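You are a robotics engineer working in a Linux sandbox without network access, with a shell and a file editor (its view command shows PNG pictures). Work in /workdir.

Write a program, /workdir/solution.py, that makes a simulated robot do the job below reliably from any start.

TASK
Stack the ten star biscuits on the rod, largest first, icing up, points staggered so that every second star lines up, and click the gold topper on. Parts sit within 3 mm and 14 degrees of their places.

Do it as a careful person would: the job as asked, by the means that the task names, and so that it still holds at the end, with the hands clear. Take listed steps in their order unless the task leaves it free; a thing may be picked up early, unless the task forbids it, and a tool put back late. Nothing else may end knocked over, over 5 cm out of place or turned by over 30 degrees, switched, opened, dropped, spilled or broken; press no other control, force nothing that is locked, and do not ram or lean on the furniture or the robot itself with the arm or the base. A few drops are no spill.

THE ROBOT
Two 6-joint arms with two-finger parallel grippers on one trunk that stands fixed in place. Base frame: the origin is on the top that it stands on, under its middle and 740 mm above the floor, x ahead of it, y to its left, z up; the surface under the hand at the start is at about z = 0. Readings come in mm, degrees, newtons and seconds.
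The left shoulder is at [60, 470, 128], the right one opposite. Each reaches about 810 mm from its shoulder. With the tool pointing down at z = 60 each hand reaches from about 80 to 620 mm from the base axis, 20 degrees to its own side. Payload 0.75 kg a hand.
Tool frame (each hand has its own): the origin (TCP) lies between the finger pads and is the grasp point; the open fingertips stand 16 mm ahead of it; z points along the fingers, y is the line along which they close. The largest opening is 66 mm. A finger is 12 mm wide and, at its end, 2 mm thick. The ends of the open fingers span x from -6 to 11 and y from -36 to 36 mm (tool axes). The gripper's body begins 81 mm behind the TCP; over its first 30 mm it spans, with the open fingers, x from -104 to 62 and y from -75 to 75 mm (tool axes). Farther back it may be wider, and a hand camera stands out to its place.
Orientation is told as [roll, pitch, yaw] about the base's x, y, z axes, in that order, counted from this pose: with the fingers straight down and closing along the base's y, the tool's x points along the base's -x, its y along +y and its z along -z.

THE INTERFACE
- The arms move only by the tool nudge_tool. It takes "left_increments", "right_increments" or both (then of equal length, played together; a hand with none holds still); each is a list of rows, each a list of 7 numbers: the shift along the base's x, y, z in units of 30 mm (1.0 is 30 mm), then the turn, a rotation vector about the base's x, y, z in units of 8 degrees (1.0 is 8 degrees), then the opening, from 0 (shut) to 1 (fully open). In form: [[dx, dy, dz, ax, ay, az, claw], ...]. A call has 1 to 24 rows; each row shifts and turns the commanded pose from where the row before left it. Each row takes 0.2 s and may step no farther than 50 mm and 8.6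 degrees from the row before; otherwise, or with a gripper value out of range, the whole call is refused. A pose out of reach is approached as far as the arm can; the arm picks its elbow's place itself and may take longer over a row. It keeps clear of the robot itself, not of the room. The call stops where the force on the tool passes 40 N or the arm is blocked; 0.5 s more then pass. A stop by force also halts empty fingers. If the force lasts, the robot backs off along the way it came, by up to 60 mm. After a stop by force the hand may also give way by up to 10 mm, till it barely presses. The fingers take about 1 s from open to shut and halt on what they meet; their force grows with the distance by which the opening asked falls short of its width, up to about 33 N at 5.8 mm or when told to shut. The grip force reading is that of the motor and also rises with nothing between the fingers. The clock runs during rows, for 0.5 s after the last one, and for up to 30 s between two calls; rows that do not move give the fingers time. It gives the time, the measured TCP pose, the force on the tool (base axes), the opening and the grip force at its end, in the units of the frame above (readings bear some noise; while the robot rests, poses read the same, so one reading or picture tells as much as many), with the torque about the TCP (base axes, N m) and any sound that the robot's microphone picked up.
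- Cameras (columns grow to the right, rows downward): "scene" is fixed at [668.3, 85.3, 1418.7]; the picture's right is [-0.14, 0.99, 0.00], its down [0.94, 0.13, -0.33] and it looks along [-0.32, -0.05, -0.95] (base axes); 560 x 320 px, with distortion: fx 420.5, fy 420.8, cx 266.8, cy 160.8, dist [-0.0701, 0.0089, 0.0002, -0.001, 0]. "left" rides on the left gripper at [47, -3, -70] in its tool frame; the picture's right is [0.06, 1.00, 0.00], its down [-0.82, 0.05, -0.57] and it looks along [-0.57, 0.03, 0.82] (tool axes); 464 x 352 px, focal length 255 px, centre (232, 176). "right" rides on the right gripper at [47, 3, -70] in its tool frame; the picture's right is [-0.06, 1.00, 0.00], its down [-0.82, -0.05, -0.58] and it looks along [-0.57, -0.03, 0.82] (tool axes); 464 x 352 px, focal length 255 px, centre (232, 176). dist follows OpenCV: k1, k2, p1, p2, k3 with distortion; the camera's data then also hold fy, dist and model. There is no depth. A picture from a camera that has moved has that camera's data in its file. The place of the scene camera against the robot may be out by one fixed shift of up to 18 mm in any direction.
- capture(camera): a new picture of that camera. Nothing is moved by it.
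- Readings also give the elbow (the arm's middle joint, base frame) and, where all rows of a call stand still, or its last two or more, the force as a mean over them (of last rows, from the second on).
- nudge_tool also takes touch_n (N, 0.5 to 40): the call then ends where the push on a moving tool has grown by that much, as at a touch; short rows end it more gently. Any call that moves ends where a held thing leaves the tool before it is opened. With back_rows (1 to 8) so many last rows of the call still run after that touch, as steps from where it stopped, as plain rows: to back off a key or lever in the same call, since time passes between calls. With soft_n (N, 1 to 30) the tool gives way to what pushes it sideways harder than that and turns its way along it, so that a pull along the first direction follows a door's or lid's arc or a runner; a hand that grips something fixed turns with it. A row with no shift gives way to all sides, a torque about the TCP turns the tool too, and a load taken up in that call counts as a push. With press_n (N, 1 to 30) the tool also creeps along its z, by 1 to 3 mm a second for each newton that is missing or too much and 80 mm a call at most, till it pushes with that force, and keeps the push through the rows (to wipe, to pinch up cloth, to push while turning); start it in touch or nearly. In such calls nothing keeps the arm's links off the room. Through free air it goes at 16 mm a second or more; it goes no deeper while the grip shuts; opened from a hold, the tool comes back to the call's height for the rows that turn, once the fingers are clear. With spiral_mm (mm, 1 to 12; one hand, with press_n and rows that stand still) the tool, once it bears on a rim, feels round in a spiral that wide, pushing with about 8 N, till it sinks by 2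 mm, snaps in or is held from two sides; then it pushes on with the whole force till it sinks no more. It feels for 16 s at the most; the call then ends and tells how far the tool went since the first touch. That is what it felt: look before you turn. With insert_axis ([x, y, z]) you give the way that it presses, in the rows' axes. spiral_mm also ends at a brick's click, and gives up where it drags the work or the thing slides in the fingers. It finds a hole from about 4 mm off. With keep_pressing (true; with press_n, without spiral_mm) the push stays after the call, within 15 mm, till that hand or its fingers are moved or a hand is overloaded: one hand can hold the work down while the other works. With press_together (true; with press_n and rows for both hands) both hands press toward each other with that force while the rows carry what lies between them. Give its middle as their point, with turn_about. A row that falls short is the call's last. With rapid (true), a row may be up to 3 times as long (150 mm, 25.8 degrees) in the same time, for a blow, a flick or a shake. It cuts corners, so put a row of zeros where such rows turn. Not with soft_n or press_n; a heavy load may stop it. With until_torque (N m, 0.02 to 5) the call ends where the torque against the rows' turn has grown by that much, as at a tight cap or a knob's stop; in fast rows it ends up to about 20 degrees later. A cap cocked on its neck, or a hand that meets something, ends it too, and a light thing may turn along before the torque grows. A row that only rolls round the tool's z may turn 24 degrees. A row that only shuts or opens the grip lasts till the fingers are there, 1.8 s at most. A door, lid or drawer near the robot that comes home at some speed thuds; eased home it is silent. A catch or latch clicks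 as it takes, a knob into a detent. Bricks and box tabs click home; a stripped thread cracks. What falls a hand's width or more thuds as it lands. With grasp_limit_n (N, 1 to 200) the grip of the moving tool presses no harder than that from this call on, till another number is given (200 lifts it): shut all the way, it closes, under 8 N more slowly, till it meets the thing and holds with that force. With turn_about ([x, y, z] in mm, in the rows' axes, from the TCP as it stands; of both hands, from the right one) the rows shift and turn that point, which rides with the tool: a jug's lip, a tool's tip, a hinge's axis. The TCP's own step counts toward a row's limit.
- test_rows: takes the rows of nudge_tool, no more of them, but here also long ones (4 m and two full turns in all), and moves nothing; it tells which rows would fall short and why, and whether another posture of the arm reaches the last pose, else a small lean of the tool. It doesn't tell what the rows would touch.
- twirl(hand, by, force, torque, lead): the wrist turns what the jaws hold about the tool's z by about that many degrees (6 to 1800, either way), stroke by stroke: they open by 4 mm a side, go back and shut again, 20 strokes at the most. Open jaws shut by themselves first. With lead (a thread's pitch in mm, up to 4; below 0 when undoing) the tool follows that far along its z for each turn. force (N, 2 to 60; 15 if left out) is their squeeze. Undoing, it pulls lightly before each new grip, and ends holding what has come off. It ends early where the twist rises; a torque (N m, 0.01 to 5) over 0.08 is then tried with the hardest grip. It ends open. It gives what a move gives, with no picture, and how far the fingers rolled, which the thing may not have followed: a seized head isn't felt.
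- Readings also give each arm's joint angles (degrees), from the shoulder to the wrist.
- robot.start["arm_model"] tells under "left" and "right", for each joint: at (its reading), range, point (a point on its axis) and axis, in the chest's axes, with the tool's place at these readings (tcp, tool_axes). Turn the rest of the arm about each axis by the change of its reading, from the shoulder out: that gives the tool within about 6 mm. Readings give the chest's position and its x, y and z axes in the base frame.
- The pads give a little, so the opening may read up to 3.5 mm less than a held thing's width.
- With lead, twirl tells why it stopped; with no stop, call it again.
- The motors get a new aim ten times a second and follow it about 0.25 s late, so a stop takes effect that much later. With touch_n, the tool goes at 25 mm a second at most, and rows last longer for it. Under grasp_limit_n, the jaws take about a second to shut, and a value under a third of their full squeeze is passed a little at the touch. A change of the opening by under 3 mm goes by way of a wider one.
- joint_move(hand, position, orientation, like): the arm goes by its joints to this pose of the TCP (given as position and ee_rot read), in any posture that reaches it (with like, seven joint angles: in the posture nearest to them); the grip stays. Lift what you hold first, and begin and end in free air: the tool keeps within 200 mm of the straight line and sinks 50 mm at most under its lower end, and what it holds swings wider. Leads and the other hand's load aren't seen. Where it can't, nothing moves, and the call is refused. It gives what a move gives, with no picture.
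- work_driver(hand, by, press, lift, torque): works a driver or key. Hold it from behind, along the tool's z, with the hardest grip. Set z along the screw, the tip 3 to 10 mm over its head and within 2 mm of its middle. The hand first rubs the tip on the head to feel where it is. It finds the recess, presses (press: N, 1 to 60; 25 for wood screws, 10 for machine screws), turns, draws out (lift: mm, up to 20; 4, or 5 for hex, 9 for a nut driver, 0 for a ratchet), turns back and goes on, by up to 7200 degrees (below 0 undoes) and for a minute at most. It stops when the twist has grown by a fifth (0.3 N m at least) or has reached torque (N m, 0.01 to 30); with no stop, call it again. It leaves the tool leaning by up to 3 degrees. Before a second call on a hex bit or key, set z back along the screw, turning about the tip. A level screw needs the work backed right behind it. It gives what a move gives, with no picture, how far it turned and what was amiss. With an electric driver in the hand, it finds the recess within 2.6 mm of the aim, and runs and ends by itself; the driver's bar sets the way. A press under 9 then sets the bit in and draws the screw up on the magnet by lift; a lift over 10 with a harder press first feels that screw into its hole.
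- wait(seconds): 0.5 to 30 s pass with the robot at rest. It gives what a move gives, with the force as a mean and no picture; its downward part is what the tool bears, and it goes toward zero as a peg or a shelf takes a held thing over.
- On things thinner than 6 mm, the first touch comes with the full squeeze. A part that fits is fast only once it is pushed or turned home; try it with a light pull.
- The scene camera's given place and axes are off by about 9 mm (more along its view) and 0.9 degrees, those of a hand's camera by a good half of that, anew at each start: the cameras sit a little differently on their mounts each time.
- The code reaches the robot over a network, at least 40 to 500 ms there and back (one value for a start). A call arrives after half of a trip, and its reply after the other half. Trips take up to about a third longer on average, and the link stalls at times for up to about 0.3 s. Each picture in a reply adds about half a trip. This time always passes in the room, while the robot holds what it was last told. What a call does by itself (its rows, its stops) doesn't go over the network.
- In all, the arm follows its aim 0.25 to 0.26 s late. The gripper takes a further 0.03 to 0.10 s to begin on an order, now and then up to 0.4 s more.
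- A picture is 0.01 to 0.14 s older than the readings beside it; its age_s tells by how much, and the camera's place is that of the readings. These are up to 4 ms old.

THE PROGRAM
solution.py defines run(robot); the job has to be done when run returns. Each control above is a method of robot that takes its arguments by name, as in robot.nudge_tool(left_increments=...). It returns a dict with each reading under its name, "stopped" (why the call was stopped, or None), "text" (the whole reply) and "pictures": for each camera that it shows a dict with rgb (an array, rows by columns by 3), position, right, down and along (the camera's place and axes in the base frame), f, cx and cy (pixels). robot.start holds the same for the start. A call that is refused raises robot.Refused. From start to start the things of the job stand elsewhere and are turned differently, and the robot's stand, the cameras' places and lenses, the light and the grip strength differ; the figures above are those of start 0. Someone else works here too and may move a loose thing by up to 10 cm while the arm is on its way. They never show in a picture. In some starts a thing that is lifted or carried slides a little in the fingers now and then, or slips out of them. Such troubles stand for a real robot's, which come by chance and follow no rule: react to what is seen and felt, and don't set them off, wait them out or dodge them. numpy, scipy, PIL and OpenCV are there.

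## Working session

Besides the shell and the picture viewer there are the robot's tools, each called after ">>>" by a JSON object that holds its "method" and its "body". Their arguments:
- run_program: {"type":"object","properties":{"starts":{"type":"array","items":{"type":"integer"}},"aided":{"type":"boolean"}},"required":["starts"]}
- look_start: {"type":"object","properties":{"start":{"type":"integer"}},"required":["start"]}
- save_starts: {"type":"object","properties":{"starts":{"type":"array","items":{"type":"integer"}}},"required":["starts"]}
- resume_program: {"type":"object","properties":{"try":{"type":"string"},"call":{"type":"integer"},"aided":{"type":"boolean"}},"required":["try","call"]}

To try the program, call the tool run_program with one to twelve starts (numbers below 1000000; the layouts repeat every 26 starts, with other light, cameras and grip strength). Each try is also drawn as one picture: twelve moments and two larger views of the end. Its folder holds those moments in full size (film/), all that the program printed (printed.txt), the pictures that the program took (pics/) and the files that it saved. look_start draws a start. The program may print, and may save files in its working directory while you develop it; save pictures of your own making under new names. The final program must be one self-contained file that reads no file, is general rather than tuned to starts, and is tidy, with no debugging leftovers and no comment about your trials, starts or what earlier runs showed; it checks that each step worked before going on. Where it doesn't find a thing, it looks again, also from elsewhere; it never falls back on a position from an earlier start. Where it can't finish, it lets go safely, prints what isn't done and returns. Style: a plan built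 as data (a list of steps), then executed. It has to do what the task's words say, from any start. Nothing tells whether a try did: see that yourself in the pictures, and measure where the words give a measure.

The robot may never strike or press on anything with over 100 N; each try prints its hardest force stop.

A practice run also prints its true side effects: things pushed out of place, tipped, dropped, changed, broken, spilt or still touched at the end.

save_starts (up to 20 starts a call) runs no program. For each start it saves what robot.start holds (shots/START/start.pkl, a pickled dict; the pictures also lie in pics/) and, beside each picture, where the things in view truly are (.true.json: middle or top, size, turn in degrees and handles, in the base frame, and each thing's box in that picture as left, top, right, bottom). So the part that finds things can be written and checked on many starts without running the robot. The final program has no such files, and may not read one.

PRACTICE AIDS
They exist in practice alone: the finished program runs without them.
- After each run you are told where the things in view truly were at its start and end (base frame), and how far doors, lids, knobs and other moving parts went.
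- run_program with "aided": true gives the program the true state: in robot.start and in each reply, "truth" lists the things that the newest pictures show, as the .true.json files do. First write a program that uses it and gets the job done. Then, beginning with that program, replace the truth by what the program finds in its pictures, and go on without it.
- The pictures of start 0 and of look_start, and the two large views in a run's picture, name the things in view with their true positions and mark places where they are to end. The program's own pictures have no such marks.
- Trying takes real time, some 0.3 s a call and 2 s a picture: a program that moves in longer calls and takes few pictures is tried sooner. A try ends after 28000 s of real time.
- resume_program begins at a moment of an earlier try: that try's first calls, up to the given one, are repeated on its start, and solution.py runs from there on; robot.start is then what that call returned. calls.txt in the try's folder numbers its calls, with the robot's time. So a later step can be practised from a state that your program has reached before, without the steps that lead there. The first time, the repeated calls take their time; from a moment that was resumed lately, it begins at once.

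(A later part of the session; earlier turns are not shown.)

```bash
cd /workdir && cat src/g_job.py
```

```text
# ---------------------------------------------------------------- the job

# Azimuth, radius and height of the tool from its shoulder, then its swivel, lean and side tilt.
SURVEY = [(-5, 200, 280, 20, -15, 0), (-5, 190, 290, -35, -15, -15), (25, 410, 300, 35, -15, 15),
          (35, 430, 240, -35, 20, 0), (40, 440, 300, -35, -10, -15), (45, 560, 220, 0, 25, 0),
          (40, 450, 230, 35, 20, 0), (80, 280, 230, 20, -25, -15), (85, 260, 250, -35, -20, 15),
          (85, 200, 310, -20, 20, 0), (80, 230, 290, -35, -20, -15), (35, 200, 310, 35, -20, 15)]
PARKED = (0, 260, 250, 0, 0, 0)
MIDDLE = np.array([250.0, 0.0, 0.0])    # of the table, as far as both arms reach it
SQUEEZE = 200.0
SHORT = 0.4       # a hole takes the rod best when it comes down this much short of it
CATCH = 1.15      # how far off that spot it still does
BINDING = 10.0    # the tilt at which a star binds on the rod
TRIES = 14


def turned(frame, angle):
    return frame @ flat_pose(0, 0, 0, angle)


def raised(frame, height):
    return shifted(frame, [0, 0, height])


def yaw_of(frame):
    return bearing(frame[:3, 0])


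def levelled(frame):
    return flat_pose(*frame[:3, 3], yaw_of(frame))


def around(frame, reach=4):
    """Guesses on a small grid round a pose."""
    return [shifted(frame, shift) for shift in grid((reach, reach, 0), 4)]


def strain(postures):
    """How awkward postures are: a stretched or folded elbow, a straight or twisted wrist."""
    _, _, elbow, _, wrist, roll = np.transpose(postures)
    excesses = [(50 - elbow.min()) / 12, (elbow.max() - 138) / 3, (35 - wrist.min()) / 12, np.abs(roll).max() / 60]
    return (np.maximum(0, excesses) ** 2).sum()


def search_spot(misses):
    """The spot round the rod's measured place that is likeliest to take a hole after so many misses."""
    spots = grid((4.5, 4.5, 0), 0.25)
    odds = (1 + ((spots[:, 0] + 0.05) / 1.5) ** 2 + (spots[:, 1] / 1.1) ** 2) ** -3
    hits = np.exp(-(np.linalg.norm(spots[:, None, :2] - spots[:, :2], axis=2) / CATCH) ** 4)
    for _ in range(misses):
        odds *= 1 - 0.7 * hits[(hits @ odds).argmax()]
    return spots[(hits @ odds).argmax()]


def somersault(star, held):
    """The tool's poses, from a place on the table, that tip a held star ever farther over its front point."""
    pinch, body = carry(np.linalg.inv(held), PINCH), np.vstack(hand_pieces(OPENING)[2:])

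    def hand(pitch, lean):
        turn = spin([0, pitch, 0])
        foot = min(star.corners @ turn.T, key=lambda corner: corner[2])
        press = np.interp(pitch, (60, 90), (0, 0.5 + 0.35 * star.k))
        spot = (turn @ pinch - foot - [TIP_RADIUS[star.k], 0, press]) * [1, 0, 1]
        return pose(spot - hand_turn(0, lean) @ PINCH, hand_turn(0, lean))

    def flattest(pitch):
        return next(lean for lean in range(-66, 0, 2) if carry(hand(pitch, lean), body)[:, 2].min() > 7)

    first = lean_of(held) - flattest(115)
    return [hand(pitch, max(flattest(pitch), flattest(115))) for pitch in (*np.linspace(first, 118, 4), 133, 153)]


class Job:
    def __init__(self, robot):
        self.robot = robot
        self.arms = [Arm(robot, side) for side in ("left", "right")]
        self.arms[0].mate, self.arms[1].mate = reversed(self.arms)
        self.room = Room(self.arms)
        self.stars = [Star(k) for k in range(STARS)]
        self.topper = Topper()
        self.last_seen = {}        # where each part was before it went missing
        self.misses = Counter()    # how often each part has missed the rod's tip
        self.searches = Counter()  # how often each part has been sought since it was last lifted
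        self.vain = []             # postures in which a grasp came to nothing
        self.witness = None        # the arm that watches the rod's tip from aside

    # -------- looking

    def park(self, arm):
        posture = polar_posture(arm, *PARKED)
        if np.abs(arm.angles - posture).max() > 5:
            self.room.go(arm, posture)

    def make_way(self, arm):
        self.witness = None
        self.park(arm.mate)

    def sweep(self, arm):
        views = []
        for place in SURVEY:
            arm.travel(polar_posture(arm, *place))
            views.append(arm.look())
        self.park(arm)
        return views

    def survey(self):
        """Looks over the table, calibrates both arms on the stars and maps all things."""
        for arm in self.arms:
            self.park(arm)
        sweeps = [self.sweep(arm) for arm in self.arms]
        fingers = [find_fingers(arm, views) for arm, views in zip(self.arms, sweeps)]
        seen = [[star for view in views for star in flat_stars(view)] for views in sweeps]
        for arm, errors, sightings in zip(self.arms, fingers, seen):
            for reach in (55, 30):
                adjust([arm], [errors], group(sightings, reach))
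        adjust(self.arms, fingers, group(sum(seen, []), 60))
        known = self.identify(sum(seen, []))
        adjust(self.arms, fingers, list(known.values()), [DISTANT_NOTCH[star.k] for star in known])
        views = sum(sweeps, [])
        for star, sightings in known.items():
            self.room.loose[star] = max(sightings, key=lambda s: s.share - s.misfit).frame
        self.room.tip = find_rod(views)
        topper = find_topper(views)
        if topper is not None:
            self.room.loose[self.topper] = topper
        if self.room.tip is None:
            self.find_stand()

    def star_of(self, size):
        """The star whose icing has notches of this radius, or None."""
        gaps = np.abs(DISTANT_NOTCH - size)
        return self.stars[gaps.argmin()] if gaps.min() < 0.9 else None

    def identify(self, sightings):
        """The sightings of each star, told by its size."""
        known = {}
        for members in sorted(group(sightings, 20), key=len, reverse=True):
            star, place = self.star_of(np.median([sighting.place[3] for sighting in members])), members[0].place
            if star and star not in known and in_reach(place) and all(
                    np.linalg.norm(place[:2] - other[0].place[:2]) > 30 for other in known.values()):
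                known[star] = members
        return known

    def outlooks(self, point):
        """Pictures from all over the table, beginning with those that show a point best."""
        def aside(option):
            arm, posture = option
            spot = carry(np.linalg.inv(arm.tool(posture) @ arm.mount()), point)
            return np.linalg.norm(spot - spot[2] * np.array([0, -0.2, 1])) + 0.5 * abs(spot[2])

        for change in ([0, 0, 0, 0, 0, 0], [8, 0, 0, -10, 0, 0]):
            options = [(arm, polar_posture(arm, *np.add(place, change)))
                       for arm in self.arms for place in SURVEY if not arm.part]
            for arm, posture in sorted([option for option in options if option[1] is not None], key=aside):
                self.make_way(arm)
                arm.claw = 1.0
                self.room.go(arm, posture)
                yield arm.look()

    def on_stack(self, view, star, left):
        """The pose of a star that was left on the rod at some frame, if a picture shows it at its seat, else None."""
        seat = flat_pose(*left[:2, 3], star.seat, yaw_of(left))
        guesses = [shifted(turned(seat, angle), shift) for shift in grid((6, 6, 0), 2) for angle in range(-12, 13, 6)]
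        frame, share = locate(star, [view], guesses, [3, 3, 3, 2, 2, 8], 3)
        change = difference(frame, seat)
        return frame if share > 0.5 and np.linalg.norm(change[:3]) < 8 and abs(change[5]) < 22 else None

    def find_stand(self):
        """Looks for the stand anew, by its bare rod or its top star, and carries over the stack's place."""
        top = max((star for star in self.stars if star in self.room.stack), key=lambda star: star.k, default=None)
        views = []
        for view in self.outlooks(MIDDLE if self.room.tip is None else self.room.tip * [1, 1, 0.5]):
            views.append(view)
            if top is None:
                tip = find_rod(views)
                if tip is not None:
                    self.room.tip = tip
                    return
                continue
            seen = find_level(top, view, top.seat)
            if seen is not None:
                move = levelled(seen) @ np.linalg.inv(levelled(self.room.stack[top]))
                self.room.stack = {part: move @ frame for part, frame in self.room.stack.items()}
                self.room.tip = np.r_[seen[:2, 3], ROD_TOP]
                return
        raise Trouble("the stand is nowhere to be seen")

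    def find(self, part):
        """Looks for a part that has gone missing, and notes all stars that show on the way."""
        for arm in self.arms if part.tight else ():
            arm.part, arm.held = part, np.linalg.inv(part.grasp(part.lean))
            if self.holds(arm):
                return
            arm.part = None
        self.searches[part] += 1
        awkward, part.upturned, views = self.searches[part] % 3 == 0, False, []
        left = self.last_seen.get(part, pose(MIDDLE))
        for view in self.outlooks(left[:3, 3] * [1, 1, 0]):
            views.append(view)
            for sighting in flat_stars(view):
                star = self.star_of(sighting.place[3])
                on_table = in_reach(sighting.place) and self.from_rod(sighting.frame) > BASE_RADIUS
                if star and on_table and star not in self.room.stack and not (star is part and awkward):
                    self.room.loose[star] = sighting.frame
            if part is self.topper:
                frame, places = find_topper(views), self.room.loose
            else:
                frame, places = self.on_stack(view, part, left) if self.from_rod(left) < 15 else None, self.room.stack
            if frame is not None:
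                places[part] = frame
            if not self.missing(part):
                return
            self.room.hide(view)
            frame = find_stray(part, views[-12:]) if part is not self.topper and len(views) % 2 == 0 else None
            if frame is not None and not self.at_rod(frame):
                if awkward or abs(frame[2, 2]) < 0.95:
                    self.shove(part, frame)
                    raise Trouble(f"{part.name} did not lie flat and free")
                x, y, _ = carry(frame, [0, 0, THICK / 2])
                self.room.loose[part], part.upturned = flat_pose(x, y, 0, yaw_of(frame)), frame[2, 2] < 0
                return
        raise Trouble(f"{part.name} is nowhere to be seen")

    # -------- planning

    def from_rod(self, frame):
        return np.linalg.norm(frame[:2, 3] - self.room.tip[:2])

    def at_rod(self, frame):
        return self.from_rod(frame) < 10

    def ways(self, arm, part, frames, tools, opening=None):
        """Those of a part's frames, the best first and with their cost, at which the hand can take all poses."""
        pieces = hand_pieces(part.opening if opening is None else opening)
        found = []
        for frame in frames:
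            postures = [arm.posture(frame @ tool) for tool in tools]
            if all(posture is not None for posture in postures):
                gap = self.room.clearance(arm, postures, pieces, [part, *(self.room.stack if self.at_rod(frame) else ())]).min()
                if gap > 0.5:
                    failures = sum(np.abs(postures[0] - vain).max() < 15 for vain in self.vain)
                    found.append((strain(postures) + (max(0, 12 - gap) / 4) ** 2 + 6 * failures, frame))
        return sorted(found, key=lambda way: way[0])

    def right_yaw(self, star):
        """A star's turn on the rod that staggers it against those below."""
        turns = [np.exp(5j * np.radians(yaw_of(self.room.stack[below]) + 36 * (star.k - below.k)))
                 for below in self.stars[:star.k]]
        return np.angle(sum(turns), deg=True) / 5

    def ways_on(self, arm, part, grasp, later=None):
        """The ways in which an arm can bring a part down the rod, perhaps with another grasp later on."""
        free = part is self.topper or part.k == 0
        yaws = range(0, 360, 15) if free else self.right_yaw(part) + np.arange(0, 360, 72)
        seats = [flat_pose(*self.room.tip[:2], part.seat, yaw) for yaw in yaws]
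        heights = np.linspace(0, ROD_TOP + 25 - part.seat, 4)
        tools = [raised(grasp if later is None else later, height) for height in heights[:2]]
        return self.ways(arm, part, seats, tools + [raised(grasp, height) for height in heights[2:]] + part.exits())

    def free(self, arm, goal):
        """Whether a hand that holds a part at the rod can take a pose."""
        posture = arm.posture(goal)
        return posture is not None and self.room.clearance(
            arm, [posture], hand_pieces(arm.part.opening), self.room.stack)[0] > 0

    def choose(self, part, place):
        """The cost, arm, frame of the part and lean with which the part is best taken to the rod."""
        frames = [turned(place, angle) for angle in range(0, 360, part.period)]
        options = []
        for lean, arm in product(sorted(part.leans, key=lambda lean: abs(lean - part.lean)), self.arms):
            grasp, oddness = part.grasp(lean), ((lean - part.lean) / 8) ** 2
            if any(option[0] < oddness for option in options):
                break
            tools = [raised(tool, height) for tool in (grasp, part.gate(lean)) for height in (0, 45)]
            picks = self.ways(arm, part, frames, tools)
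            if picks:
                puts = self.ways_on(arm, part, grasp)
                stretch = max(0, np.linalg.norm(place[:2, 3] - arm.chain.shoulder[:2]) - 400) / 50 * part.tight
                cost = picks[0][0] + (puts[0][0] if puts else 1000) + oddness + stretch ** 2
                options.append((cost, arm, picks[0][1], lean))
        return min(options, key=lambda option: option[0], default=(np.inf, None, None, None))

    # -------- picking

    def sight(self, arm, part, frame):
        """The pose of a part that lies level, from a new picture."""
        found, share = locate(part, [arm.look()], around(frame), [6, 6, 1.0, 0.4, 0.4, 10])
        if share < 0.45:
            self.lose(part, frame)
            raise Trouble(f"{part.name} is not where it was")
        self.note(part, levelled(found))
        return levelled(found)

    def note(self, part, frame):
        (self.room.stack if part in self.room.stack else self.room.loose)[part] = frame

    def lose(self, part, frame):
        self.last_seen[part] = frame
        self.room.loose.pop(part, None)
        self.room.stack.pop(part, None)

    def feel(self, arm, view=None):
        """Measures how the hand holds its part; returns the part's pose."""
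        view, frame, share = view or (self.witness or arm).look(), None, 0.25
        if view.arm is not arm:
            view.hide([finger[:8] for finger in hand_pieces(arm.width)[:2]], arm.tool(), 1)
        for guesses, spread, tries, enough in arm.part.slips(arm.held, view.arm is not arm):
< truncated lines 310-516 >
...      arm.glide(raised(arm.tool(), 60))

    # -------- stacking

    def on_rod(self, arm, yaw, height):
        """The tool's pose that holds its part level on the rod's axis."""
        return flat_pose(*self.room.tip[:2], height, yaw) @ pose([-SHORT, 0, 0]) @ np.linalg.inv(arm.held)

    def viewpoint(self, arm, yaw, side):
        """A posture to one side of the rod from which its tip shows past the part in the hand."""
        lens, home = arm.mount(), self.on_rod(arm, yaw, ROD_TOP)
        sights = grid((0.81, 0.31, 0), 0.04) + [0, -0.33, 1]
        margins = np.minimum(0.9 - np.abs(sights[:, 0]), 0.68 + sights[:, 1])
        fingers = [finger[:8] for finger in hand_pieces(arm.width)[:2]]
        for piece in fingers + [carry(arm.held, piece) for piece in arm.part.pieces]:
            corners = carry(np.linalg.inv(lens), piece)
            margins = np.minimum(margins, outside(sights[:, :2], corners[:, :2] / corners[:, 2:]))
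        sights, margins, depths = sights[margins > 0.06], margins[margins > 0.06], np.arange(100, 240, 15)
        tips = carry(lens, (depths[:, None, None] * sights).reshape(-1, 3))
        risks = 8 * np.maximum(0, 16 - np.outer(depths, margins - 0.02)).ravel()
        body, options = hand_pieces(arm.width) + [carry(arm.held, arm.part.corners)], []
        for pitch, swivel in product((0, 10, 20, 30), (0, -15, 15, -30, 30)):
            turn = spin([0, 0, yaw + swivel]) @ spin([0, -pitch, 0]) @ spin([0, 0, -yaw]) @ home[:3, :3]
            places = self.room.tip - tips @ turn.T
            aside = side * (places + turn @ lens[:3, 3] - self.room.tip) @ direction(yaw + 90)
            costs = np.linalg.norm(places - home[:3, 3], axis=1) + 4 * pitch + 3 * abs(swivel) + risks
            fit = (aside > 42) & (places[:, 2] + (body[-1] @ turn[2]).min() > ROD_TOP + 21)
            options += [(cost, place, turn) for cost, place in zip(costs[fit], places[fit])]
        options.sort(key=lambda option: option[0])
        for elbow, (_, place, turn) in product((30, 0), options):    # a stretched arm is the least true
            posture = arm.posture(pose(place, turn))
            if posture is not None and posture[2] > elbow and self.room.clearance(arm, [posture], body)[0] > 15:
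                return posture
        raise Trouble(f"the {arm.side} camera gets no view of the rod")

    def look_past(self, arm):
        """A picture of what shows past the part in the hand."""
        view = arm.look()
        view.hide(arm.part.pieces, self.feel(arm, view))
        return view

    def locate_top(self, views, rise):
        """The last star's pose in some pictures, up to `rise` higher or lower than known, or None."""
        guesses = [shifted(self.room.stack[self.stars[-1]], shift) for shift in grid((12, 12, rise), 2)]
        frame, share = locate(self.stars[-1], views, guesses, [5, 5, rise + 0.01, 0.3, 0.3, 4])
        return frame if share > 0.5 else None

    def aim(self, arm, yaw):
        """Looks at the rod's tip from both sides."""
        views = []
        for side in (-1, 1):
            self.room.go(arm, self.viewpoint(arm, yaw, side))
            views.append(self.look_past(arm))
        if arm.part is self.topper:
            top = self.locate_top(views, 4)
            if top is not None:
                self.room.stack[self.stars[-1]], self.room.tip = top, fit_stub(views, top)
                return
        else:
            tip, shares = fit_rod(views, self.room.tip, min(70, ROD_TOP - arm.part.seat - 4))
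            if shares.min() > 0.4 and shares.mean() > 0.6:
                self.room.tip = tip
                return
        self.find_stand()
        raise Trouble("the rod is not where it was")

    def line_up(self, arm):
        """From just over the rod, corrects how far to one side it stands."""
        view = self.look_past(arm)
        tip, (share,) = fit_rod([view], self.room.tip, min(110, ROD_TOP - arm.part.seat - 4))
        aside = direction(bearing(tip - view.camera[:3, 3]) + 90)
        shift = (tip - self.room.tip) @ aside
        if share > 0.45 and abs(shift) < 2.5:
            self.room.tip = self.room.tip + 0.8 * shift * aside

    def probe(self, arm, goal):
        """Lowers the part onto the rod's tip by small steps; False as soon as it tips up or stops."""
        hole, before, arm.sounds = arm.held[:3, 3], arm.held, ""
        for depth, within in ((-5.5, 0.7), (-1.0, 0.45)):
            arm.plunge(goal, hole, depth)
            arm.centre(goal, hole, within)
        for depth in (2.5, 4.5, 6.5, 8.5, 10.5):
            arm.plunge(goal, hole, depth)
            reached = self.room.tip[2] - self.feel(arm)[2, 3]
            slip = difference(arm.held, before)
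            if reached > 5:
                return True
            if np.linalg.norm(slip[3:]) > arm.part.play or np.linalg.norm(slip[:2]) > 2 or reached < depth - 3.5:
                break
            if reached < 2:
                arm.centre(goal, hole, 0.7, 3)
        return self.room.tip[2] - self.feel(arm)[2, 3] > 5

    def lookout(self, arm, yaw):
        """A posture in which the other hand's camera sees the held part on the rod's tip from aside, or None."""
        other, options = arm.mate, []
        holders = [arm.posture(self.on_rod(arm, yaw, ROD_TOP + 10) @ pose([0, 0, -back])) for back in (10, 45)]
        holders, lens, pieces = [posture for posture in holders if posture is not None], other.mount(), hand_pieces(OPENING)
        for heading, lean, distance in product(range(0, 360, 10), (25, 35), range(200, 330, 20)):
            turn, askew = hand_turn(heading, lean), abs(wrap(heading - yaw - 90, 180))
            camera = self.room.tip - distance * turn @ lens[:3, :3] @ [0, -0.27, 0.96]
            if askew < 50 and holders:
                options.append((askew + distance / 2 - lean, pose(camera - turn @ lens[:3, 3], turn)))
        for _, goal in sorted(options, key=lambda option: option[0]):
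            posture = other.posture(goal)
            if posture is not None and all(self.room.clearance(other, [posture], pieces, mate=holder)[0] > gap
                                           for holder, gap in zip(holders, (25, 10))):
                return posture
        return None

    def post_witness(self, arm, yaw):
        """Has the other hand's camera watch from aside if it can, and ties what it sees to the last star."""
        other, posture = arm.mate, self.lookout(arm, yaw)
        arm.glide(self.on_rod(arm, yaw, ROD_TOP + 25))
        if posture is not None:
            other.claw = 1.0
            self.room.go(other, posture)
            view = other.look()
            view.hide(arm.part.pieces, arm.tool() @ arm.held)
            top = self.locate_top([view], 0)
            if top is not None:
                other.calibration[9:12] += (self.room.stack[self.stars[-1]] - top)[:3, 3]
                self.witness = other

    def thread(self, arm, yaw):
        """Feels the part's hole onto the rod's tip, always at the likeliest spot not yet tried."""
        for _ in range(6):
            offset = spin([0, 0, yaw]) @ search_spot(self.misses[arm.part])

            def goal():
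                return shifted(self.on_rod(arm, yaw, self.room.tip[2]), offset)

            if not self.free(arm, raised(goal(), 15)):
                break
            arm.poise(goal(), arm.held[:3, 3], 15)
            if arm.part is self.topper:
                self.feel(arm)
            else:
                self.line_up(arm)
            if self.probe(arm, goal()):
                return
            self.misses[arm.part] += 1
            arm.glide(raised(arm.tool(), 12))
        raise Trouble(f"{arm.part.name} does not go onto the rod")

    def straighten(self, arm, yaw, extra):
        """Turns a threaded star back in the fingers: the hand leans while the rod holds the star."""
        pitch = arm.part.lean - 2 - lean_of(arm.held)
        goal = self.on_rod(arm, yaw, (arm.tool() @ arm.held)[2, 3]) @ about(PINCH, [0, -pitch - BINDING - extra, 0])
        if pitch < 0 or not self.free(arm, goal):
            raise Trouble(f"{arm.part.name} has shifted in the fingers")
        arm.glide(goal)

    def lower(self, arm, yaw):
        """Guides a threaded star down the rod, step by step, until it rests on the stack.

        The hand keeps a little ahead: the hole's near side slides on the rod, its far side would tip and lock.
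        """
        star, lead, extra = arm.part, 1.3, 0.0
        frame, seat = arm.tool() @ arm.held, star.seat + self.room.tip[2] - ROD_TOP
        for _ in range(24):
            way = frame[2, 3] - seat - 4
            if way < 5:
                break
            drop = 0 if tilt_of(frame) > 6 else way / np.ceil(way / (24 if star.tight else 36))
            before = arm.held
            goal = shifted(self.on_rod(arm, yaw, frame[2, 3] - drop), lead * direction(yaw))
            if drop == 0 or self.free(arm, raised(goal, -4)):
                arm.glide(goal, 5)
            else:
                self.straighten(arm, yaw, extra)
                extra += 2.5
            frame = self.feel(arm)
            if lean_of(arm.held) < lean_of(before) - 1:
                lead = min(lead + 0.9, 4)
        if way > 5 or arm.plunge(self.on_rod(arm, yaw, seat), arm.held[:3, 3], 0.0) < -5:
            raise Trouble(f"{star.name} sticks on the rod")

    def press(self, arm, yaw):
        """Keeps the threaded topper upright and pushes it down, step by step, until it goes no farther."""
        for push in (2, 4.5, 7, 9, 11, 11, 11):
            frame = self.feel(arm)
            if push > 7 and self.home(arm, frame):
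                return
            if tilt_of(frame) > 2.5:
                arm.glide(levelled(frame) @ np.linalg.inv(arm.held))
            arm.plunge(self.on_rod(arm, yaw, self.room.tip[2]), arm.held[:3, 3], SOCKET + push * arm.give())
        raise Trouble("the topper does not click")

    def fetch(self, part):
        """Brings a part onto the rod's tip; returns the arm that holds it and the part's turn."""
        arm = next((arm for arm in self.arms if arm.part), None) or self.pick(part)
        if part.upturned:
            self.turn_over(arm)
            raise Trouble(f"{part.name} lay upside down")
        grasp = np.linalg.inv(arm.held)
        ways = self.ways_on(arm, part, grasp) or part.tight and self.ways_on(arm, part, grasp, part.grasp(part.lean))
        if not ways:
            self.set_down(arm)
            raise Trouble(f"{part.name} has to be gripped anew")
        yaws = [yaw_of(frame) for cost, frame in ways if cost < ways[0][0] + 6]
        yaw = next((yaw for yaw in yaws if part is not self.topper or self.lookout(arm, yaw) is not None), yaws[0])
        self.make_way(arm)
        self.aim(arm, yaw)
        if part is self.topper:
            self.post_witness(arm, yaw)
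        self.thread(arm, yaw)
        return arm, yaw

    def missing(self, part):
        return part not in {*self.room.loose, *self.room.stack, *(arm.part for arm in self.arms)}

    def stack(self, k):
        """Puts a star on the rod and checks that it lies there as it should."""
        star = self.stars[k]
        if self.missing(star):
            self.find(star)
        if star not in self.room.stack or not self.sits(star):
            arm, yaw = self.fetch(star)
            self.lower(arm, yaw)
            self.let_go(arm, self.room.stack)
            frame = self.on_stack(arm.look(), star, self.room.stack[star])
            if frame is None:
                self.lose(star, self.room.stack[star])
                raise Trouble(f"{star.name} does not show on the stack")
            self.room.stack[star] = frame
        if not self.sits(star):
            raise Trouble(f"{star.name} is not staggered")

    def sits(self, star):
        return star.k == 0 or abs(wrap(yaw_of(self.room.stack[star]) - self.right_yaw(star), 72)) < 7

    def crown(self):
        """Presses the topper onto the rod until it clicks, and checks that it stays there."""
        if self.missing(self.topper):
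            self.find(self.topper)
        arm, yaw = self.fetch(self.topper)
        self.press(arm, yaw)
        self.let_go(arm, self.room.stack)
        guess = flat_pose(*self.room.tip - [0, 0, SOCKET], yaw)
        spread = [2, 0.02, 3, 0.2, 8, 3] if self.witness else [0.02, 2, 3, 8, 0.2, 3]    # only what the camera can tell
        frame, share = locate(self.topper, [(self.witness or arm).look()], [guess], spread)
        if share < 0.4 or not self.home(arm, frame):
            raise Trouble("the topper has come loose")

    def home(self, arm, frame):
        """Whether the topper is down on the rod; a click that was heard bears that out, a pop since then belies it."""
        click, pop = max(arm.sounds.rfind("snap"), arm.sounds.rfind("click")), arm.sounds.rfind("pop")
        return click >= pop and self.room.tip[2] - frame[2, 3] > SOCKET - (2.5 if click > pop else 1.0)

    def withdraw(self):
        """Puts down what a hand still holds and takes both hands clear."""
        for arm in sorted(self.arms, key=lambda arm: arm is not self.witness):
            if arm.part:
                self.set_down(arm)
            self.park(arm)

    # -------- getting over troubles

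    def holds(self, arm):
        """Whether the part is still between the fingers."""
        arm.grip(0)
        if arm.width < arm.part.span * 0.7 - 4:
            return False
        try:
            self.feel(arm)
        except Trouble:
            return False
        return True

    def recover(self):
        """Takes stock of the hands and brings them into free air."""
        for arm in self.arms:
            if arm.part and self.holds(arm):
                self.lift(arm)
                continue
            if arm.part:
                self.lose(arm.part, arm.tool() @ arm.held)
                arm.grip(arm.part.opening)
                arm.part = None
            if arm.tool()[2, 3] < ROD_TOP + 45:
                self.back_off(arm)

    def attempt(self, step, *arguments):
        """Does a step of the plan, anew after each trouble; returns the last trouble, or None when it is done."""
        trouble = None
        for _ in range(TRIES):
            try:
                if trouble or step == "withdraw":
                    self.recover()
                return getattr(self, step)(*arguments)
            except Exception as error:
                trouble = error
        return trouble


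PLAN = [("finding the parts", "survey"),
        *[(f"stacking star {k + 1}", "stack", k) for k in range(STARS)],
        ("clicking the topper on", "crown"),
        ("taking the hands clear", "withdraw")]


def run(robot):
    job = Job(robot)
    for index, (_, *step) in enumerate(PLAN):
        trouble = job.attempt(*step)
        if trouble:
            job.attempt("withdraw")
            print(f"Stopped: {trouble}. Not done: {', '.join(name for name, *_ in PLAN[index:])}.")
            return
```

```bash
cd /workdir && sed -n 305,520p src/g_job.py
```

```text
        """Measures how the hand holds its part; returns the part's pose."""
        view, frame, share = view or (self.witness or arm).look(), None, 0.25
        if view.arm is not arm:
            view.hide([finger[:8] for finger in hand_pieces(arm.width)[:2]], arm.tool(), 1)
        for guesses, spread, tries, enough in arm.part.slips(arm.held, view.arm is not arm):
            other, better = locate(arm.part, [view], [arm.tool() @ guess for guess in guesses], spread, tries)
            if better > share + 0.1:
                frame, share = other, better
            if share > enough:
                break
        if frame is None:
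            raise Trouble(f"{arm.part.name} is not in the hand as it was")
        arm.held = np.linalg.inv(arm.tool()) @ frame
        return frame

    def watch(self, arm, star, frame):
        """A star's pose while the fingers are at it, and the height of their front corners in it."""
        view = arm.look()
        frame, share = locate(star, [view], around(frame, 8), [3, 3, 3, 5, 5, 5])
        if share < 0.4:
            raise Trouble(f"{star.name} is not between the fingers")
        self.note(star, levelled(frame))
        return levelled(frame), carry(np.linalg.inv(frame) @ view.tool, TIP_FRONT)[2]

    def enter(self, arm, star, frame, lean):
        """Brings the fingertips down into two notches of a star, anew where they land on it."""
        gate, drift = star.gate(lean), np.zeros(3)
        for _ in range(10):
            arm.poise(frame @ gate, TIP_BACK, 13)
            frame = self.sight(arm, star, frame)
            arm.plunge(frame @ gate, TIP_BACK, -4.5)
            if star.k < 2:
                frame = self.sight(arm, star, frame)
            arm.centre(shifted(frame @ gate, -drift), TIP_BACK, max(0.5, (star.opening - star.span) / 7))
            if any(arm.plunge(frame @ gate, TIP_BACK, 3.0) > 1.5 for _ in range(2)):
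                return frame
            drift += arm.miss(frame @ gate, TIP_BACK)[:3] * [-0.4, -0.4, 0]
        raise Trouble(f"the fingers keep landing on {star.name}")

    def wedge(self, arm, star, frame, lean):
        """Draws the fingertips back over a tight star until their front corners drop into its notches too."""
        try:
            arm.glide(frame @ star.fingers_at(9, 8, lean), 1.5)
            for extra in range(7):
                frame, height = self.watch(arm, star, frame)
                if height < THICK - 1.3:
                    return frame
                press = max(2.5 + 0.8 * extra, (7 + 3.5 * extra) * arm.give())
                for behind in (9, 13 + extra):
                    arm.glide(frame @ star.fingers_at(behind, 7.5 - press, lean), 1.5)
            raise Trouble(f"the fingers do not go into the notches of {star.name}")
        except Trouble:
            self.unwedge(arm, star, frame)
            raise

    def pick(self, part):
        """Takes a part from the table, or off the rod, and returns the arm that holds it."""
        place = {**self.room.loose, **self.room.stack}[part]
        _, arm, frame, lean = self.choose(part, place)
        if arm is None:
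            self.lose(part, place)
            raise Trouble(f"no arm reaches {part.name}")
        self.make_way(arm)
        arm.claw = 1.0
        self.room.go(arm, arm.posture(raised(frame @ part.gate(lean), 45)))
        frame = self.sight(arm, part, frame)
        arm.claw = part.opening / OPENING
        self.vain.append(arm.near_posture(frame @ part.grasp(lean)))
        if part is self.topper:
            arm.glide(frame @ part.gate(lean))
            frame = self.sight(arm, part, frame)
        else:
            frame = self.enter(arm, part, frame, lean)
        if part.tight:
            frame = self.wedge(arm, part, frame, lean)
        else:
            arm.glide(raised(frame @ part.grasp(lean), 1.5), 2.5)
            arm.plunge(frame @ part.grasp(lean), TIP_BACK, 0)
        arm.grip(0, grasp_limit_n=SQUEEZE)
        arm.part, arm.held = part, np.linalg.inv(arm.tool()) @ frame
        self.lose(part, frame)
        self.lift(arm)
        self.vain, self.searches[part] = [], 0
        return arm

    def lift(self, arm):
        """Raises a held part straight up until it is clear of the table, or of the rod if it is on it."""
        frame = arm.tool() @ arm.held
        height = ROD_TOP + 22 if self.at_rod(frame) else 45
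        for _ in range(4):
            if frame[2, 3] > height - 7:
                return
            arm.glide(raised(arm.tool(), height - frame[2, 3]), 6)
            frame = self.feel(arm)
        raise Trouble(f"{arm.part.name} does not come up")

    # -------- letting go

    def unwedge(self, arm, star, frame):
        """Leans the open hand back until its fingers come out of a tight star; returns whether they did."""
        for lean, roll in ((48, 0), (53, 0), (57, 0), (53, 9), (53, -9), (58, 13), (58, -13)):
            rolled = frame @ about([0, -np.sign(roll) * OPENING / 2, 6], [roll, 0, 0])
            arm.glide(rolled @ star.fingers_at(6.0, 5.8, lean), 1.5)
            arm.glide(rolled @ star.fingers_at(2.5, 9, lean), 1.5)
            arm.glide(rolled @ star.fingers_at(3.0, 19, lean), 3)
            guesses = [shifted(frame, shift + [0, 0, 5]) for shift in grid((4, 4, 10), 2)]
            found, share = locate(star, [arm.look()], guesses, [3, 3, 3, 3, 3, 5])
            if share > 0.5 and found[2, 3] < frame[2, 3] + 4:
                return True
        return False

    def back_off(self, arm):
        arm.glide(raised(arm.tool(), 16), 4)
        arm.glide(arm.tool() @ pose([0, 0, -45]))

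    def let_go(self, arm, places):
        """Opens the fingers, notes where the part is left and draws the hand clear."""
        part, frame = arm.part, levelled(arm.tool() @ arm.held)
        arm.grip(part.opening)
        if part.tight and not self.unwedge(arm, part, frame):
            raise Trouble(f"{part.name} sticks in the open fingers")
        arm.part, places[part] = None, frame
        self.back_off(arm)

    def resting_place(self, arm, tools, margin):
        """A free frame on the table, near by, at which the hand can take some poses and its part be taken up well."""
        part, options = arm.part, []
        spots = grid((200, 360, 0), 40) + [300, 0, 0]
        spots = spots[self.room.space(spots) > np.linalg.norm(part.corners[:, :2], axis=1).max() + margin]
        for spot in sorted(spots, key=lambda spot: np.linalg.norm(spot - arm.tool()[:3, 3])):
            frames = [flat_pose(*spot, yaw) for yaw in range(0, 360, 30)]
            for cost, frame in self.ways(arm, part, frames, tools)[:1]:
                options.append((cost + self.choose(part, frame)[0], frame))
            if any(cost < 5 + len(options) for cost, _ in options) or len(options) > 30:
                break
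        if not options:
            raise Trouble(f"there is no place to put {part.name} down")
        return min(options, key=lambda option: option[0])[1]

    def set_down(self, arm):
        """Puts the held part on a free place of the table."""
        self.make_way(arm)
        grasp = np.linalg.inv(arm.held)
        frame = self.resting_place(arm, [grasp, raised(grasp, 45)] + arm.part.exits(), 15)
        self.room.go(arm, arm.posture(raised(frame @ grasp, 45)))
        self.feel(arm)
        goal = frame @ np.linalg.inv(arm.held)
        arm.poise(goal, arm.held[:3, 3], 8)
        arm.plunge(goal, arm.held[:3, 3], 1.0)
        self.let_go(arm, self.room.loose)

    # -------- righting a fallen star

    def strokes(self, star, frame):
        """Ways to push a star to free table, the best first, as the fingertips' first and last place."""
        middle, radius, options = carry(frame, [0, 0, THICK / 2]), TIP_RADIUS[star.k], []
        corners = carry(frame, star.corners) - middle
        rise, upright = corners[:, 2].max() - THICK / 2, abs(frame[2, 2]) < 0.6
        for heading, length, lower in product(range(0, 360, 15), radius + np.arange(0, 80, 25), (4, -1, -6)):
            way = direction(heading)
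            path = middle + np.outer(np.linspace(0.2, 1, 5), length * way)
            crowding = np.maximum(0, radius + 10 - self.room.space(path, [star]))
            cost = crowding.mean() + 2 * crowding[-1] + length / 10 + np.linalg.norm(path[-1] - MIDDLE) / 15 - lower
            if upright:    # it falls with that side up from which it is pushed
                cost += 50 * np.linalg.norm(way + frame[:3, 2])
            level = np.r_[middle[:2], max(4, middle[2] + 0.4 * rise - lower)]
            options.append((cost, level + ((corners @ way).min() - 13 - rise / 4) * way, level + (length - 0.4 * radius) * way))
        return [stroke for _, *stroke in sorted(options, key=lambda option: option[0])]

    def shove(self, star, frame):
        """Pushes a star over, or off what it lies on, with the shut fingers."""
        self.room.loose[star] = frame
        try:
            for start, end in self.strokes(star, frame)[:150]:
                options = []
                for arm, heading, lean in product(self.arms, range(0, 360, 45), (0, 25)):
                    tool = pose(turn=hand_turn(heading, lean)) @ pose(-(TIP_FRONT + TIP_BACK) / 2)
                    tools = [shifted(tool, spot) for spot in (start + [0, 0, 60], *np.linspace(start, end, 4))]
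                    options += [(cost, arm, tools) for cost, _ in self.ways(arm, star, [np.eye(4)], tools, 0)]
                if options:
                    _, arm, tools = min(options, key=lambda option: option[0])
                    self.make_way(arm)
                    arm.grip(0)
                    self.room.go(arm, arm.posture(tools[0]))
                    for tool in (tools[1], tools[-1]):
                        arm.glide(tool, 5)
                    frame = pose(end)
                    self.back_off(arm)
                    return
        finally:
            self.lose(star, frame)

    def turn_over(self, arm):
        """Stands the held star on its front point and tips it over that, pinched lightly and at last loosely."""
        star, tools = arm.part, somersault(arm.part, arm.held)
        start, end = raised(tools[0], 40), raised(tools[-1] @ pose([0, 0, -40]), -10)
        self.make_way(arm)
        frame = self.resting_place(arm, [start, *tools, end], 25)
        self.room.go(arm, arm.posture(frame @ start))
        arm.glide(raised(frame @ tools[0], 8))
        arm.grip(0, grasp_limit_n=6)
        arm.part = None
        self.lose(star, frame)
        with suppress(Trouble):    # the star may fall over early
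            for tool in tools[:-2]:
                arm.glide(frame @ tool, 2)
            arm.grip(arm.width + 4.5)
            for tool in tools[-2:]:
                arm.glide(frame @ tool, 2)
        arm.grip(star.opening, grasp_limit_n=SQUEEZE)
        arm.glide(frame @ end, 4)
        arm.glide(raised(arm.tool(), 60))

    # -------- stacking

    def on_rod(self, arm, yaw, height):
```

```bash
cd /workdir && cat src/f_room.py; cat dev/drive.py dev/wrap.py; cat solution.py
```

```text
# ---------------------------------------------------------------- keeping clear

def slab(outline, half_width):
    return np.array([[x, side * half_width, z] for x, z in outline for side in (-1, 1)], float)


def hand_pieces(width):
    """The hand as convex pieces in the tool's frame, the fingers first."""
    finger = np.array([[x, width / 2 + y, z] for xs, ys, z in (
        ((-1.3, 8.7), (0, 1.5), 17.2), ((-18, 19), (4, 23), -30), ((-36, 31), (4, 28), -82)) for x in xs for y in ys])
    return [finger, finger * [1, -1, 1],
            slab([(-40, -82), (31, -82), (-40, -114), (31, -114)], 75),
            slab([(30, -90), (50, -68), (63, -78), (55, -96), (30, -112)], 14),
            slab([(-98, -88), (-61, -105), (-122, -135), (-85, -153), (-30, -125), (-30, -150)], 33),
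            slab([(-34, -112), (34, -112), (-34, -228), (34, -228)], 34)]


def column(x, y, heights, radius):
    return np.array([[x, y, height, radius] for height in heights], float)


def arm_balls(arm, angles):
    """An arm and its hand, in some posture, as balls."""
    hand = np.array([(0, side * (arm.width / 2 + 10), z, 22) for side in (-1, 1) for z in (0, -30, -60)]
                    + [(-5, y, -98, 42) for y in (-50, 0, 50)] + [(-92, 0, -120, 48), (48, 0, -88, 28), (0, 0, -150, 48)])
    joints = arm.chain.pivots(angles)[1]
    links = np.vstack([np.linspace(joints[4], joints[2], 8), np.linspace(joints[2], joints[1], 8)])
    return np.r_[np.c_[carry(arm.tool(angles), hand[:, :3]), hand[:, 3]], np.c_[links, np.full(len(links), 45.0)]]


def polar_posture(arm, azimuth, radius, height, swivel, lean, tilt):
    sense = arm.chain.sense
    position = arm.chain.shoulder * [1, 1, 0] + radius * direction(sense * azimuth) + [0, 0, height]
    return arm.chain.inverse(pose(position, hand_turn(sense * (azimuth + swivel), lean) @ spin([sense * tilt, 0, 0])))


class Room:
    """Knows where things are, and moves the arms round them."""

    def __init__(self, arms):
        self.arms = arms
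        self.loose = {}     # the pose of each part on the table
        self.stack = {}     # the pose of each part on the rod
        self.tip = None     # of the rod

    def obstacles(self, but=()):
        """Everything as balls (x, y, z, radius)."""
        balls = [column(0, 0, range(110, 600, 15), 20), column(0, 0, (5, 25), 52), column(0, 0, (55, 80), 38)]
        balls += [column(*arm.chain.shoulder[:2], (0,), 108) for arm in self.arms]
        if self.tip is not None:
            rim = ring(BASE_RADIUS - 11, 10, 40) + self.tip * [1, 1, 0]
            balls += [np.c_[rim, np.full(len(rim), 12.0)],
                      column(*self.tip[:2], np.arange(ROD_TOP - 3, 15, -6), ROD_RADIUS + 0.5)]
        balls += [np.c_[carry(frame, part.balls[:, :3]), part.balls[:, 3]]
                  for part, frame in [*self.loose.items(), *self.stack.items()] if part not in but]
        return np.vstack(balls)

    def space(self, spots, but=()):
        """How far spots on the table lie from the nearest thing."""
        balls = self.obstacles(but)
        return (np.linalg.norm(spots[..., None, :2] - balls[:, :2], axis=-1) - balls[:, 3]).min(-1)

    def hide(self, view):
        """Marks the rod and all parts whose place is known as hidden in a picture."""
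        view.hide([np.vstack([ring(ROD_RADIUS, 0), ring(ROD_RADIUS, BASE_TOP - ROD_TOP)])], pose(self.tip), 2)
        for part, frame in [*self.loose.items(), *self.stack.items()]:
            view.hide(part.pieces, frame, 2)

    def clearance(self, arm, postures, pieces, but=(), mate=None):
        """The least gap, at each posture, from a hand's pieces or its forearm to things, and to its mate in a posture."""
        postures = np.array(postures)
        balls = np.vstack([self.obstacles(but)] + ([] if mate is None else [arm_balls(arm.mate, mate)]))
        tools = arm.tool(postures)
        local = np.linalg.inv(tools) @ np.c_[balls[:, :3], np.ones(len(balls))].T
        gaps = []
        for corners in pieces:
            planes = np.unique(ConvexHull(corners).equations.round(6), axis=0)
            gaps.append(((planes @ local).max(1) - balls[:, 3]).min(-1))
        joints = arm.chain.pivots(postures)[1]
        for share in np.linspace(0, 0.8, 9):
            spots = joints[:, 4] + share * (joints[:, 2] - joints[:, 4])
            gaps.append((np.linalg.norm(spots[:, None] - balls[:, :3], axis=2) - balls[:, 3]).min(-1) - 36)
        return np.min(gaps, axis=0)

    def go(self, arm, posture):
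        """Takes an arm to a posture, straight if that is clear and else over the top or round about."""
        pieces = hand_pieces(max(arm.width, arm.claw * OPENING))
        if arm.part:
            pieces.append(carry(arm.held, arm.part.corners))

        def gaps(postures):
            tools = arm.tool(np.array(postures))
            lowest = (np.vstack(pieces) @ tools[:, 2, :3].T).min(0) + tools[:, 2, 3]
            return np.minimum(self.clearance(arm, postures, pieces, mate=arm.mate.angles), lowest)

        def above(angles, height, back=0, aside=0):
            frame = arm.tool(angles)
            inward = -direction(bearing(frame[:3, 3] - arm.chain.shoulder))
            lift = np.cross(inward, [0, 0, aside]) + [0, 0, max(0, height - frame[2, 3])]
            options = (arm.posture(shifted(frame, lift + way * inward)) for way in range(back, back + 200, 25))
            return next((option for option in options if option is not None), angles)

        def routes():
            for aside, back, height in product((0, 60, -60), (0, 70, 140), (0, 100, 160, 215, 250, 290)):
                yield [arm.angles, above(arm.angles, min(height, 100) if aside else height),
                       above(arm.angles, height, back, aside), above(posture, height, back, aside),
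                       above(posture, height), posture]
            for radius, azimuth, height in product((400, 260), (45, 20, 70), (160, 250)):
                yield [arm.angles, above(arm.angles, height), polar_posture(arm, azimuth, radius, 270, 0, 0, 0),
                       above(posture, height), posture]

        ends = gaps([arm.angles, posture])
        best = (-np.inf, None)
        for corners in routes():
            path = np.vstack([np.linspace(a, b, 2 + int(np.abs(b - a).max() / 1.5)) for a, b in zip(corners, corners[1:])])
            tools = arm.tool(path)[:, :3, 3]
            wanted = np.minimum.reduce([np.full(len(path), 30.0)] + [
                gap - 1 + 0.15 * np.linalg.norm(tools - end, axis=1) for gap, end in zip(ends, tools[[0, -1]])])
            spare = gaps(path)
            if (spare - wanted).min() > best[0]:
                best = ((spare - wanted).min(), corners, spare.min())
            if best[0] > 0:
                break
        if best[0] < 0 and best[2] < min(3, ends.min() - 2):
            raise Trouble(f"the {arm.side} arm has no clear way")
        corners = best[1]
        arm.travel(*[later for earlier, later in zip(corners, corners[1:]) if np.abs(later - earlier).max() > 0.3]
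                   or [posture])
"""dev driver: logging + checkpoints around the real program"""
import os; os.environ.setdefault('OMP_NUM_THREADS','1')
import sys,pickle,functools,traceback,time,numpy as np
import wrap
np.set_printoptions(precision=2,suppress=True,linewidth=200)
def instrument(m,robot,out):
    def log(*a): print(f'[{robot.n}]',*a,file=out); out.flush()
    def brief(F): return np.r_[F[:3,3],m.spin_of(F[:3,:3]@m.spin([0,0,-m.bearing(F[:3,0])]))[:2],m.bearing(F[:3,0])]
    def after(obj,name,fn):
        f=getattr(obj,name)
        @functools.wraps(f)
        def g(*a,**k):
            r=f(*a,**k)
            try: fn(r,*a,**k)
            except Exception as e: log('logfail',name,repr(e))
            return r
        setattr(obj,name,g)
    def loc(r,shape,views,*a,**k):
        v=views[-1]; H=np.linalg.inv(next((x.tool() for x in m.JOB.arms if x.part is shape),v.tool))@r[0]; lev=m.hand_turn(0,24)
        log('  locate',shape.name,brief(r[0]).round(1),'%.2f'%r[1],'in hand',brief(m.pose((0,0,0),lev)@H).round(1),'w',v.width)
    after(m,'locate',loc)
    after(m,'fit_rod',lambda r,views,g,*a,**k:log('  rod',r[0],'share',r[1]))
    def err(arm,goal):
        T=arm.tool();p=arm.held[:3,3] if arm.part else m.TIP_FRONT;B=m.spin([0,0,-m.bearing(-goal[:3,0])])
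        return np.r_[B@(m.carry(T,p)-m.carry(goal,p)),B@m.difference(T,goal)[3:]]
    after(m.Arm,'glide',lambda r,arm,goal,*a,**k:log(' glide z=%.1f'%goal[2,3],'err',err(arm,goal).round(1),'F',arm.force))
    def err2(arm,goal,p):
        B=m.spin([0,0,-m.bearing(-goal[:3,0])]); e=-arm.miss(goal,p); return np.r_[B@e[:3],B@e[3:]].round(1)
    after(m.Arm,'centre',lambda r,arm,goal,p,*a,**k:log(' centre','err',err2(arm,goal,p),'q',arm.angles.round(0)))
    after(m.Arm,'plunge',lambda r,arm,goal,p,d:log(' plunge %.1f'%d,'err',err2(arm,goal,p),'F',arm.force))
    after(m.Arm,'grip',lambda r,arm,w,**k:log(' grip %.1f'%w,'->',arm.width,arm.reply[arm.side+'_grip_force']))
    def ch(r,job,part,*a,**k): r[1] and log('choose',part.name,r[1].side,brief(r[2]),'lean',r[3],'cost %.1f'%r[0])
    after(m.Job,'choose',ch)
    after(m.Job,'probe',lambda r,job,arm,g:log('PROBE',arm.part.name,arm.side,r))
    after(m.Job,'line_up',lambda r,job,arm:log('LINEUP',job.room.tip,job.misses[arm.part]))
    after(m.Job,'straighten',lambda r,job,arm,*a:log('STRAIGHTEN',m.lean_of(arm.held).round(1),a))
    after(m.Arm,'read',lambda r,arm,reply:reply.get('heard') and log('HEARD',reply['heard']))
    after(m.Job,'post_witness',lambda r,job,arm,yaw:log('LINEUP',job.room.tip,'witness',job.witness and (job.witness.tool()[:3,3].round(),brief(job.witness.tool())[5].round()),yaw))
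    after(m,'find_stray',lambda r,star,views:log('  stray',star.name,len(views),None if r is None else (m.carry(r,[0,0,6]).round(),round(m.tilt_of(r)))))
    after(m.Job,'shove',lambda r,job,star,f:log('SHOVED',star.name,job.last_seen[star][:3,3].round()))
    after(m,'fit_stub',lambda r,views,g:log('  stub',r))
    fol=m.Arm.follow; rec=open('follow.pkl','wb')
    def follow(arm,postures,**k):
        b,l=arm.angles.copy(),arm.lag.copy(); fol(arm,postures,**k)
        rows=robot.last.get(arm.side+'_increments'); pickle.dump(dict(n=robot.n,side=arm.side,before=b,lag=l,path=np.array(postures),after=arm.angles,lag2=arm.lag,F=arm.force,load=arm.chain.load(b),held=bool(arm.part)),rec); rec.flush()
    m.Arm.follow=follow
    for name in ('survey','stack','crown','withdraw','recover'):
        def w(f):
            def g(*a,**k):
                try: return f(*a,**k)
                except m.Trouble: raise
                except Exception: log('BUG',traceback.format_exc()); print('BUG'); raise
            return g
        setattr(m.Job,name,w(getattr(m.Job,name)))
    init=m.Trouble.__init__
    def ti(s,*a): init(s,*a); log('TROUBLE',*a); print(robot.n,*a)
    m.Trouble.__init__=ti
    return log
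def drive(robot,plan=None,resume=None,patch=None):
    """resume=(run dir, step index)"""
    m=wrap.build(True); robot=wrap.Logged(robot); out=open('log.txt','w'); log=instrument(m,robot,out); m.log=log
    if patch: patch(m)
    first=0
    if resume:
        first=resume[1]; robot.n,job=pickle.load(open(f'/workdir/runs/{resume[0]}/ck{first}.pkl','rb')); job.robot=robot
        for a in job.arms: a.robot=robot; pass
        for st in job.stars: st.__init__(st.k)
        job.arms[0].mate,job.arms[1].mate=job.arms[::-1]
        for key,val in dict(last_seen={},misses=m.Counter(),witness=None,searches=m.Counter(),vain=[]).items(): vars(job).setdefault(key,val)
    else: job=m.Job(robot)
    m.JOB=job
    for i,(step,*args) in list(enumerate(plan(m) if plan else [p[1:] for p in m.PLAN]))[first:]:
        pickle.dump((robot.n,job),open(f'ck{i}.pkl','wb')); log('=== step',i,step if isinstance(step,str) else '',args)
        try:
            if callable(step): step(job,*args)
            elif hasattr(job,'attempt'):
                t=job.attempt(step,*args)
                if t: print('gave up at',step,args,repr(t)); break
            else: getattr(job,step)(*args)
        except Exception as e:
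            traceback.print_exc(file=out); print('failed at',step,args,repr(e)); break
    pickle.dump((robot.n,job),open(f'ck99.pkl','wb'))
    out.close()
"""dev harness: logs replies, builds main from src/*.py"""
import glob,pickle,time,types,sys,os
def source(): return ''.join(open(f).read() for f in sorted(glob.glob('/workdir/src/*.py')))
def build(save=False):
    m=types.ModuleType('main'); sys.modules['main']=m; s=source()
    path='/workdir/tmp/main_built.py'
    if save: path=os.path.abspath('main_built.py')
    open(path,'w').write(s); exec(compile(s,path,'exec'),m.__dict__); return m
class Logged:
    def __init__(s,robot): s._r=robot; s.start=robot.start; s.Refused=robot.Refused; s.n=0; s.f=open('replies.pkl','wb'); pickle.dump(('start',{},robot.start),s.f)
    def __getattr__(s,name):
        if name.startswith('__'): raise AttributeError(name)
        fn=getattr(s._r,name)
        def call(**kw):
            r=fn(**kw); s.n+=1; s.last=kw; pickle.dump((name,kw,r),s.f); s.f.flush(); return r
        return call
    def __reduce__(s): return (str,('robot',))
def replies(d):
    f=open(d+'/replies.pkl','rb'); out=[]
    while True:
        try: out.append(pickle.load(f))
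        except EOFError: return out
import sys,os; sys.path.insert(0,'/workdir/dev'); import drive, drop
def run(robot):
    s=round(robot.start['left_position'][0]*10+robot.start['left_position'][1]*70)
    drive.drive(robot,patch=drop.patch([[1,3,6],[2,4,8],[1,5,7],[2,3,9]][s%4],s))
```

```bash
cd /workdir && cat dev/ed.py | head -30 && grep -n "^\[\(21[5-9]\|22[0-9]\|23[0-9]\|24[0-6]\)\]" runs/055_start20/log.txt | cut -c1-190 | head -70
```

```text
def sub(f,a,b):
    f='/workdir/src/'+f; s=open(f).read(); assert s.count(a)==1,(f,a,s.count(a)); open(f,'w').write(s.replace(a,b))
def func(f,start,end,new):
    f='/workdir/src/'+f; s=open(f).read(); i=s.index(start); j=s.index(end,i+1) if end else len(s); open(f,'w').write(s[:i]+new+s[j:])
141:[215]  glide z=133.4 err [-1.1 -0.4  0.9  0.  -0.  -0. ] F [ 3.2 -6.6  7.2]
142:[216]   locate star 2 [ 277.6  -65.6  113.6   -0.1    0.  -101.9] 0.84 in hand [ 16.1  -0.1 -22.5  -0.8   5.7  -0. ] w 61.4
143:[217]  glide z=110.1 err [-0.7 -0.4 -4.4 -0.2  0.3 -0. ] F [ 3.4 -3.6  4. ]
144:[218]   locate star 2 [ 277.5  -66.    85.     0.2    0.1 -101.9] 0.87 in hand [ 16.2  -0.1 -22.5  -0.7   5.7   0. ] w 61.4
145:[219]  glide z=83.8 err [-0.6 -0.8  0.8 -0.2 -0.1  0. ] F [ 3.  -6.   6.7]
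146:[220]   locate star 2 [ 277.1  -65.9   63.8   -0.1    0.3 -101.9] 0.87 in hand [ 16.1  -0.1 -22.5  -0.8   5.6   0. ] w 61.4
147:[221]  glide z=61.7 err [-0.6 -0.8 -0.  -0.2 -0.4  0.4] F [ 4.1 -8.2  6.7]
148:[222]   locate star 2 [ 277.   -66.3   40.8   -0.6    0.3 -101.5] 0.84 in hand [ 16.4  -0.2 -22.6  -0.8   5.3   0. ] w 61.4
149:[223]  plunge 0.0 err [ 1.2 -1.   1.8 -0.1 -0.7  0.4] F [  5.9 -12.    7.9]
150:[224]  grip 66.0 -> 65.7 0.1
151:[225]  glide z=72.1 err [-4.  -3.5 -9.3 -0.5  0.8 -0.6] F [ 0.   0.1 -8.7]
152:[226]  glide z=102.5 err [-1.  -2.2 -1.7 -0.3  0.6 -0.2] F [  9.8 -15.1  -2.5]
153:[227]   locate star 2 [274.4 -52.5  36.6  -0.5   0.4 -93.6] 0.90 in hand [ 29.1   2.5 -66.4   0.5   3.4   8.5] w 66.4
154:[227] TROUBLE star 2 does not show on the stack
155:[228]  glide z=116.9 err [-1.6 -0.1 -1.3 -0.1  0.3  0.3] F [-1.5  1.8 -9. ]
156:[229]  glide z=155.5 err [ 0.6  1.5  2.2  0.3 -0.2  0.1] F [-0.8  1.4 -8.3]
157:[232]   locate star 2 [ 270.8  -72.4   34.     0.     0.  -113.5] 0.00 in hand [-133.3  125.5 -172.9   -0.7   -0.8 -158.9] w 65.7
158:[234]   locate star 2 [275.  -53.1  34.7   0.1  -0.4 -93.8] 0.89 in hand [  90.   152.8 -207.9   -1.5   -2.  -169.6] w 65.7
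159:[234]   stray star 2 2 None
160:[237]   locate star 2 [277.4 -55.6  34.9  -0.9  -0.  -93.4] 0.92 in hand [ 374.1   10.3 -275.5   -6.4   -2.   -27.3] w 66.4
161:[240]   locate star 2 [273.9 -60.6  36.5  -3.1  -3.8 -82.8] 0.52 in hand [ 289.7  -96.5 -250.3   -5.6   -3.  -148.9] w 65.7
162:[240] choose star 2 left [273.94 -60.61  36.52  -3.14  -3.85 -82.78] lean 30 cost 1.5
163:[244]   locate star 2 [274.7 -53.9  37.   -2.4  -2.6 -90.5] 0.35 in hand [ 10.7   2.3 -63.   -0.3   6.2  -8.1] w 66.4
164:[244] TROUBLE star 2 is not where it was
165:[245]  glide z=113.4 err [ 2.3  1.9  3.3  0.2 -0.2  0.3] F [ 0.1  0.7 -8.1]
166:[246]  glide z=154.3 err [ 5.7 -0.4  7.3  0.3 -0.7 -0. ] F [  7.4 -16.1  -0.4]
```

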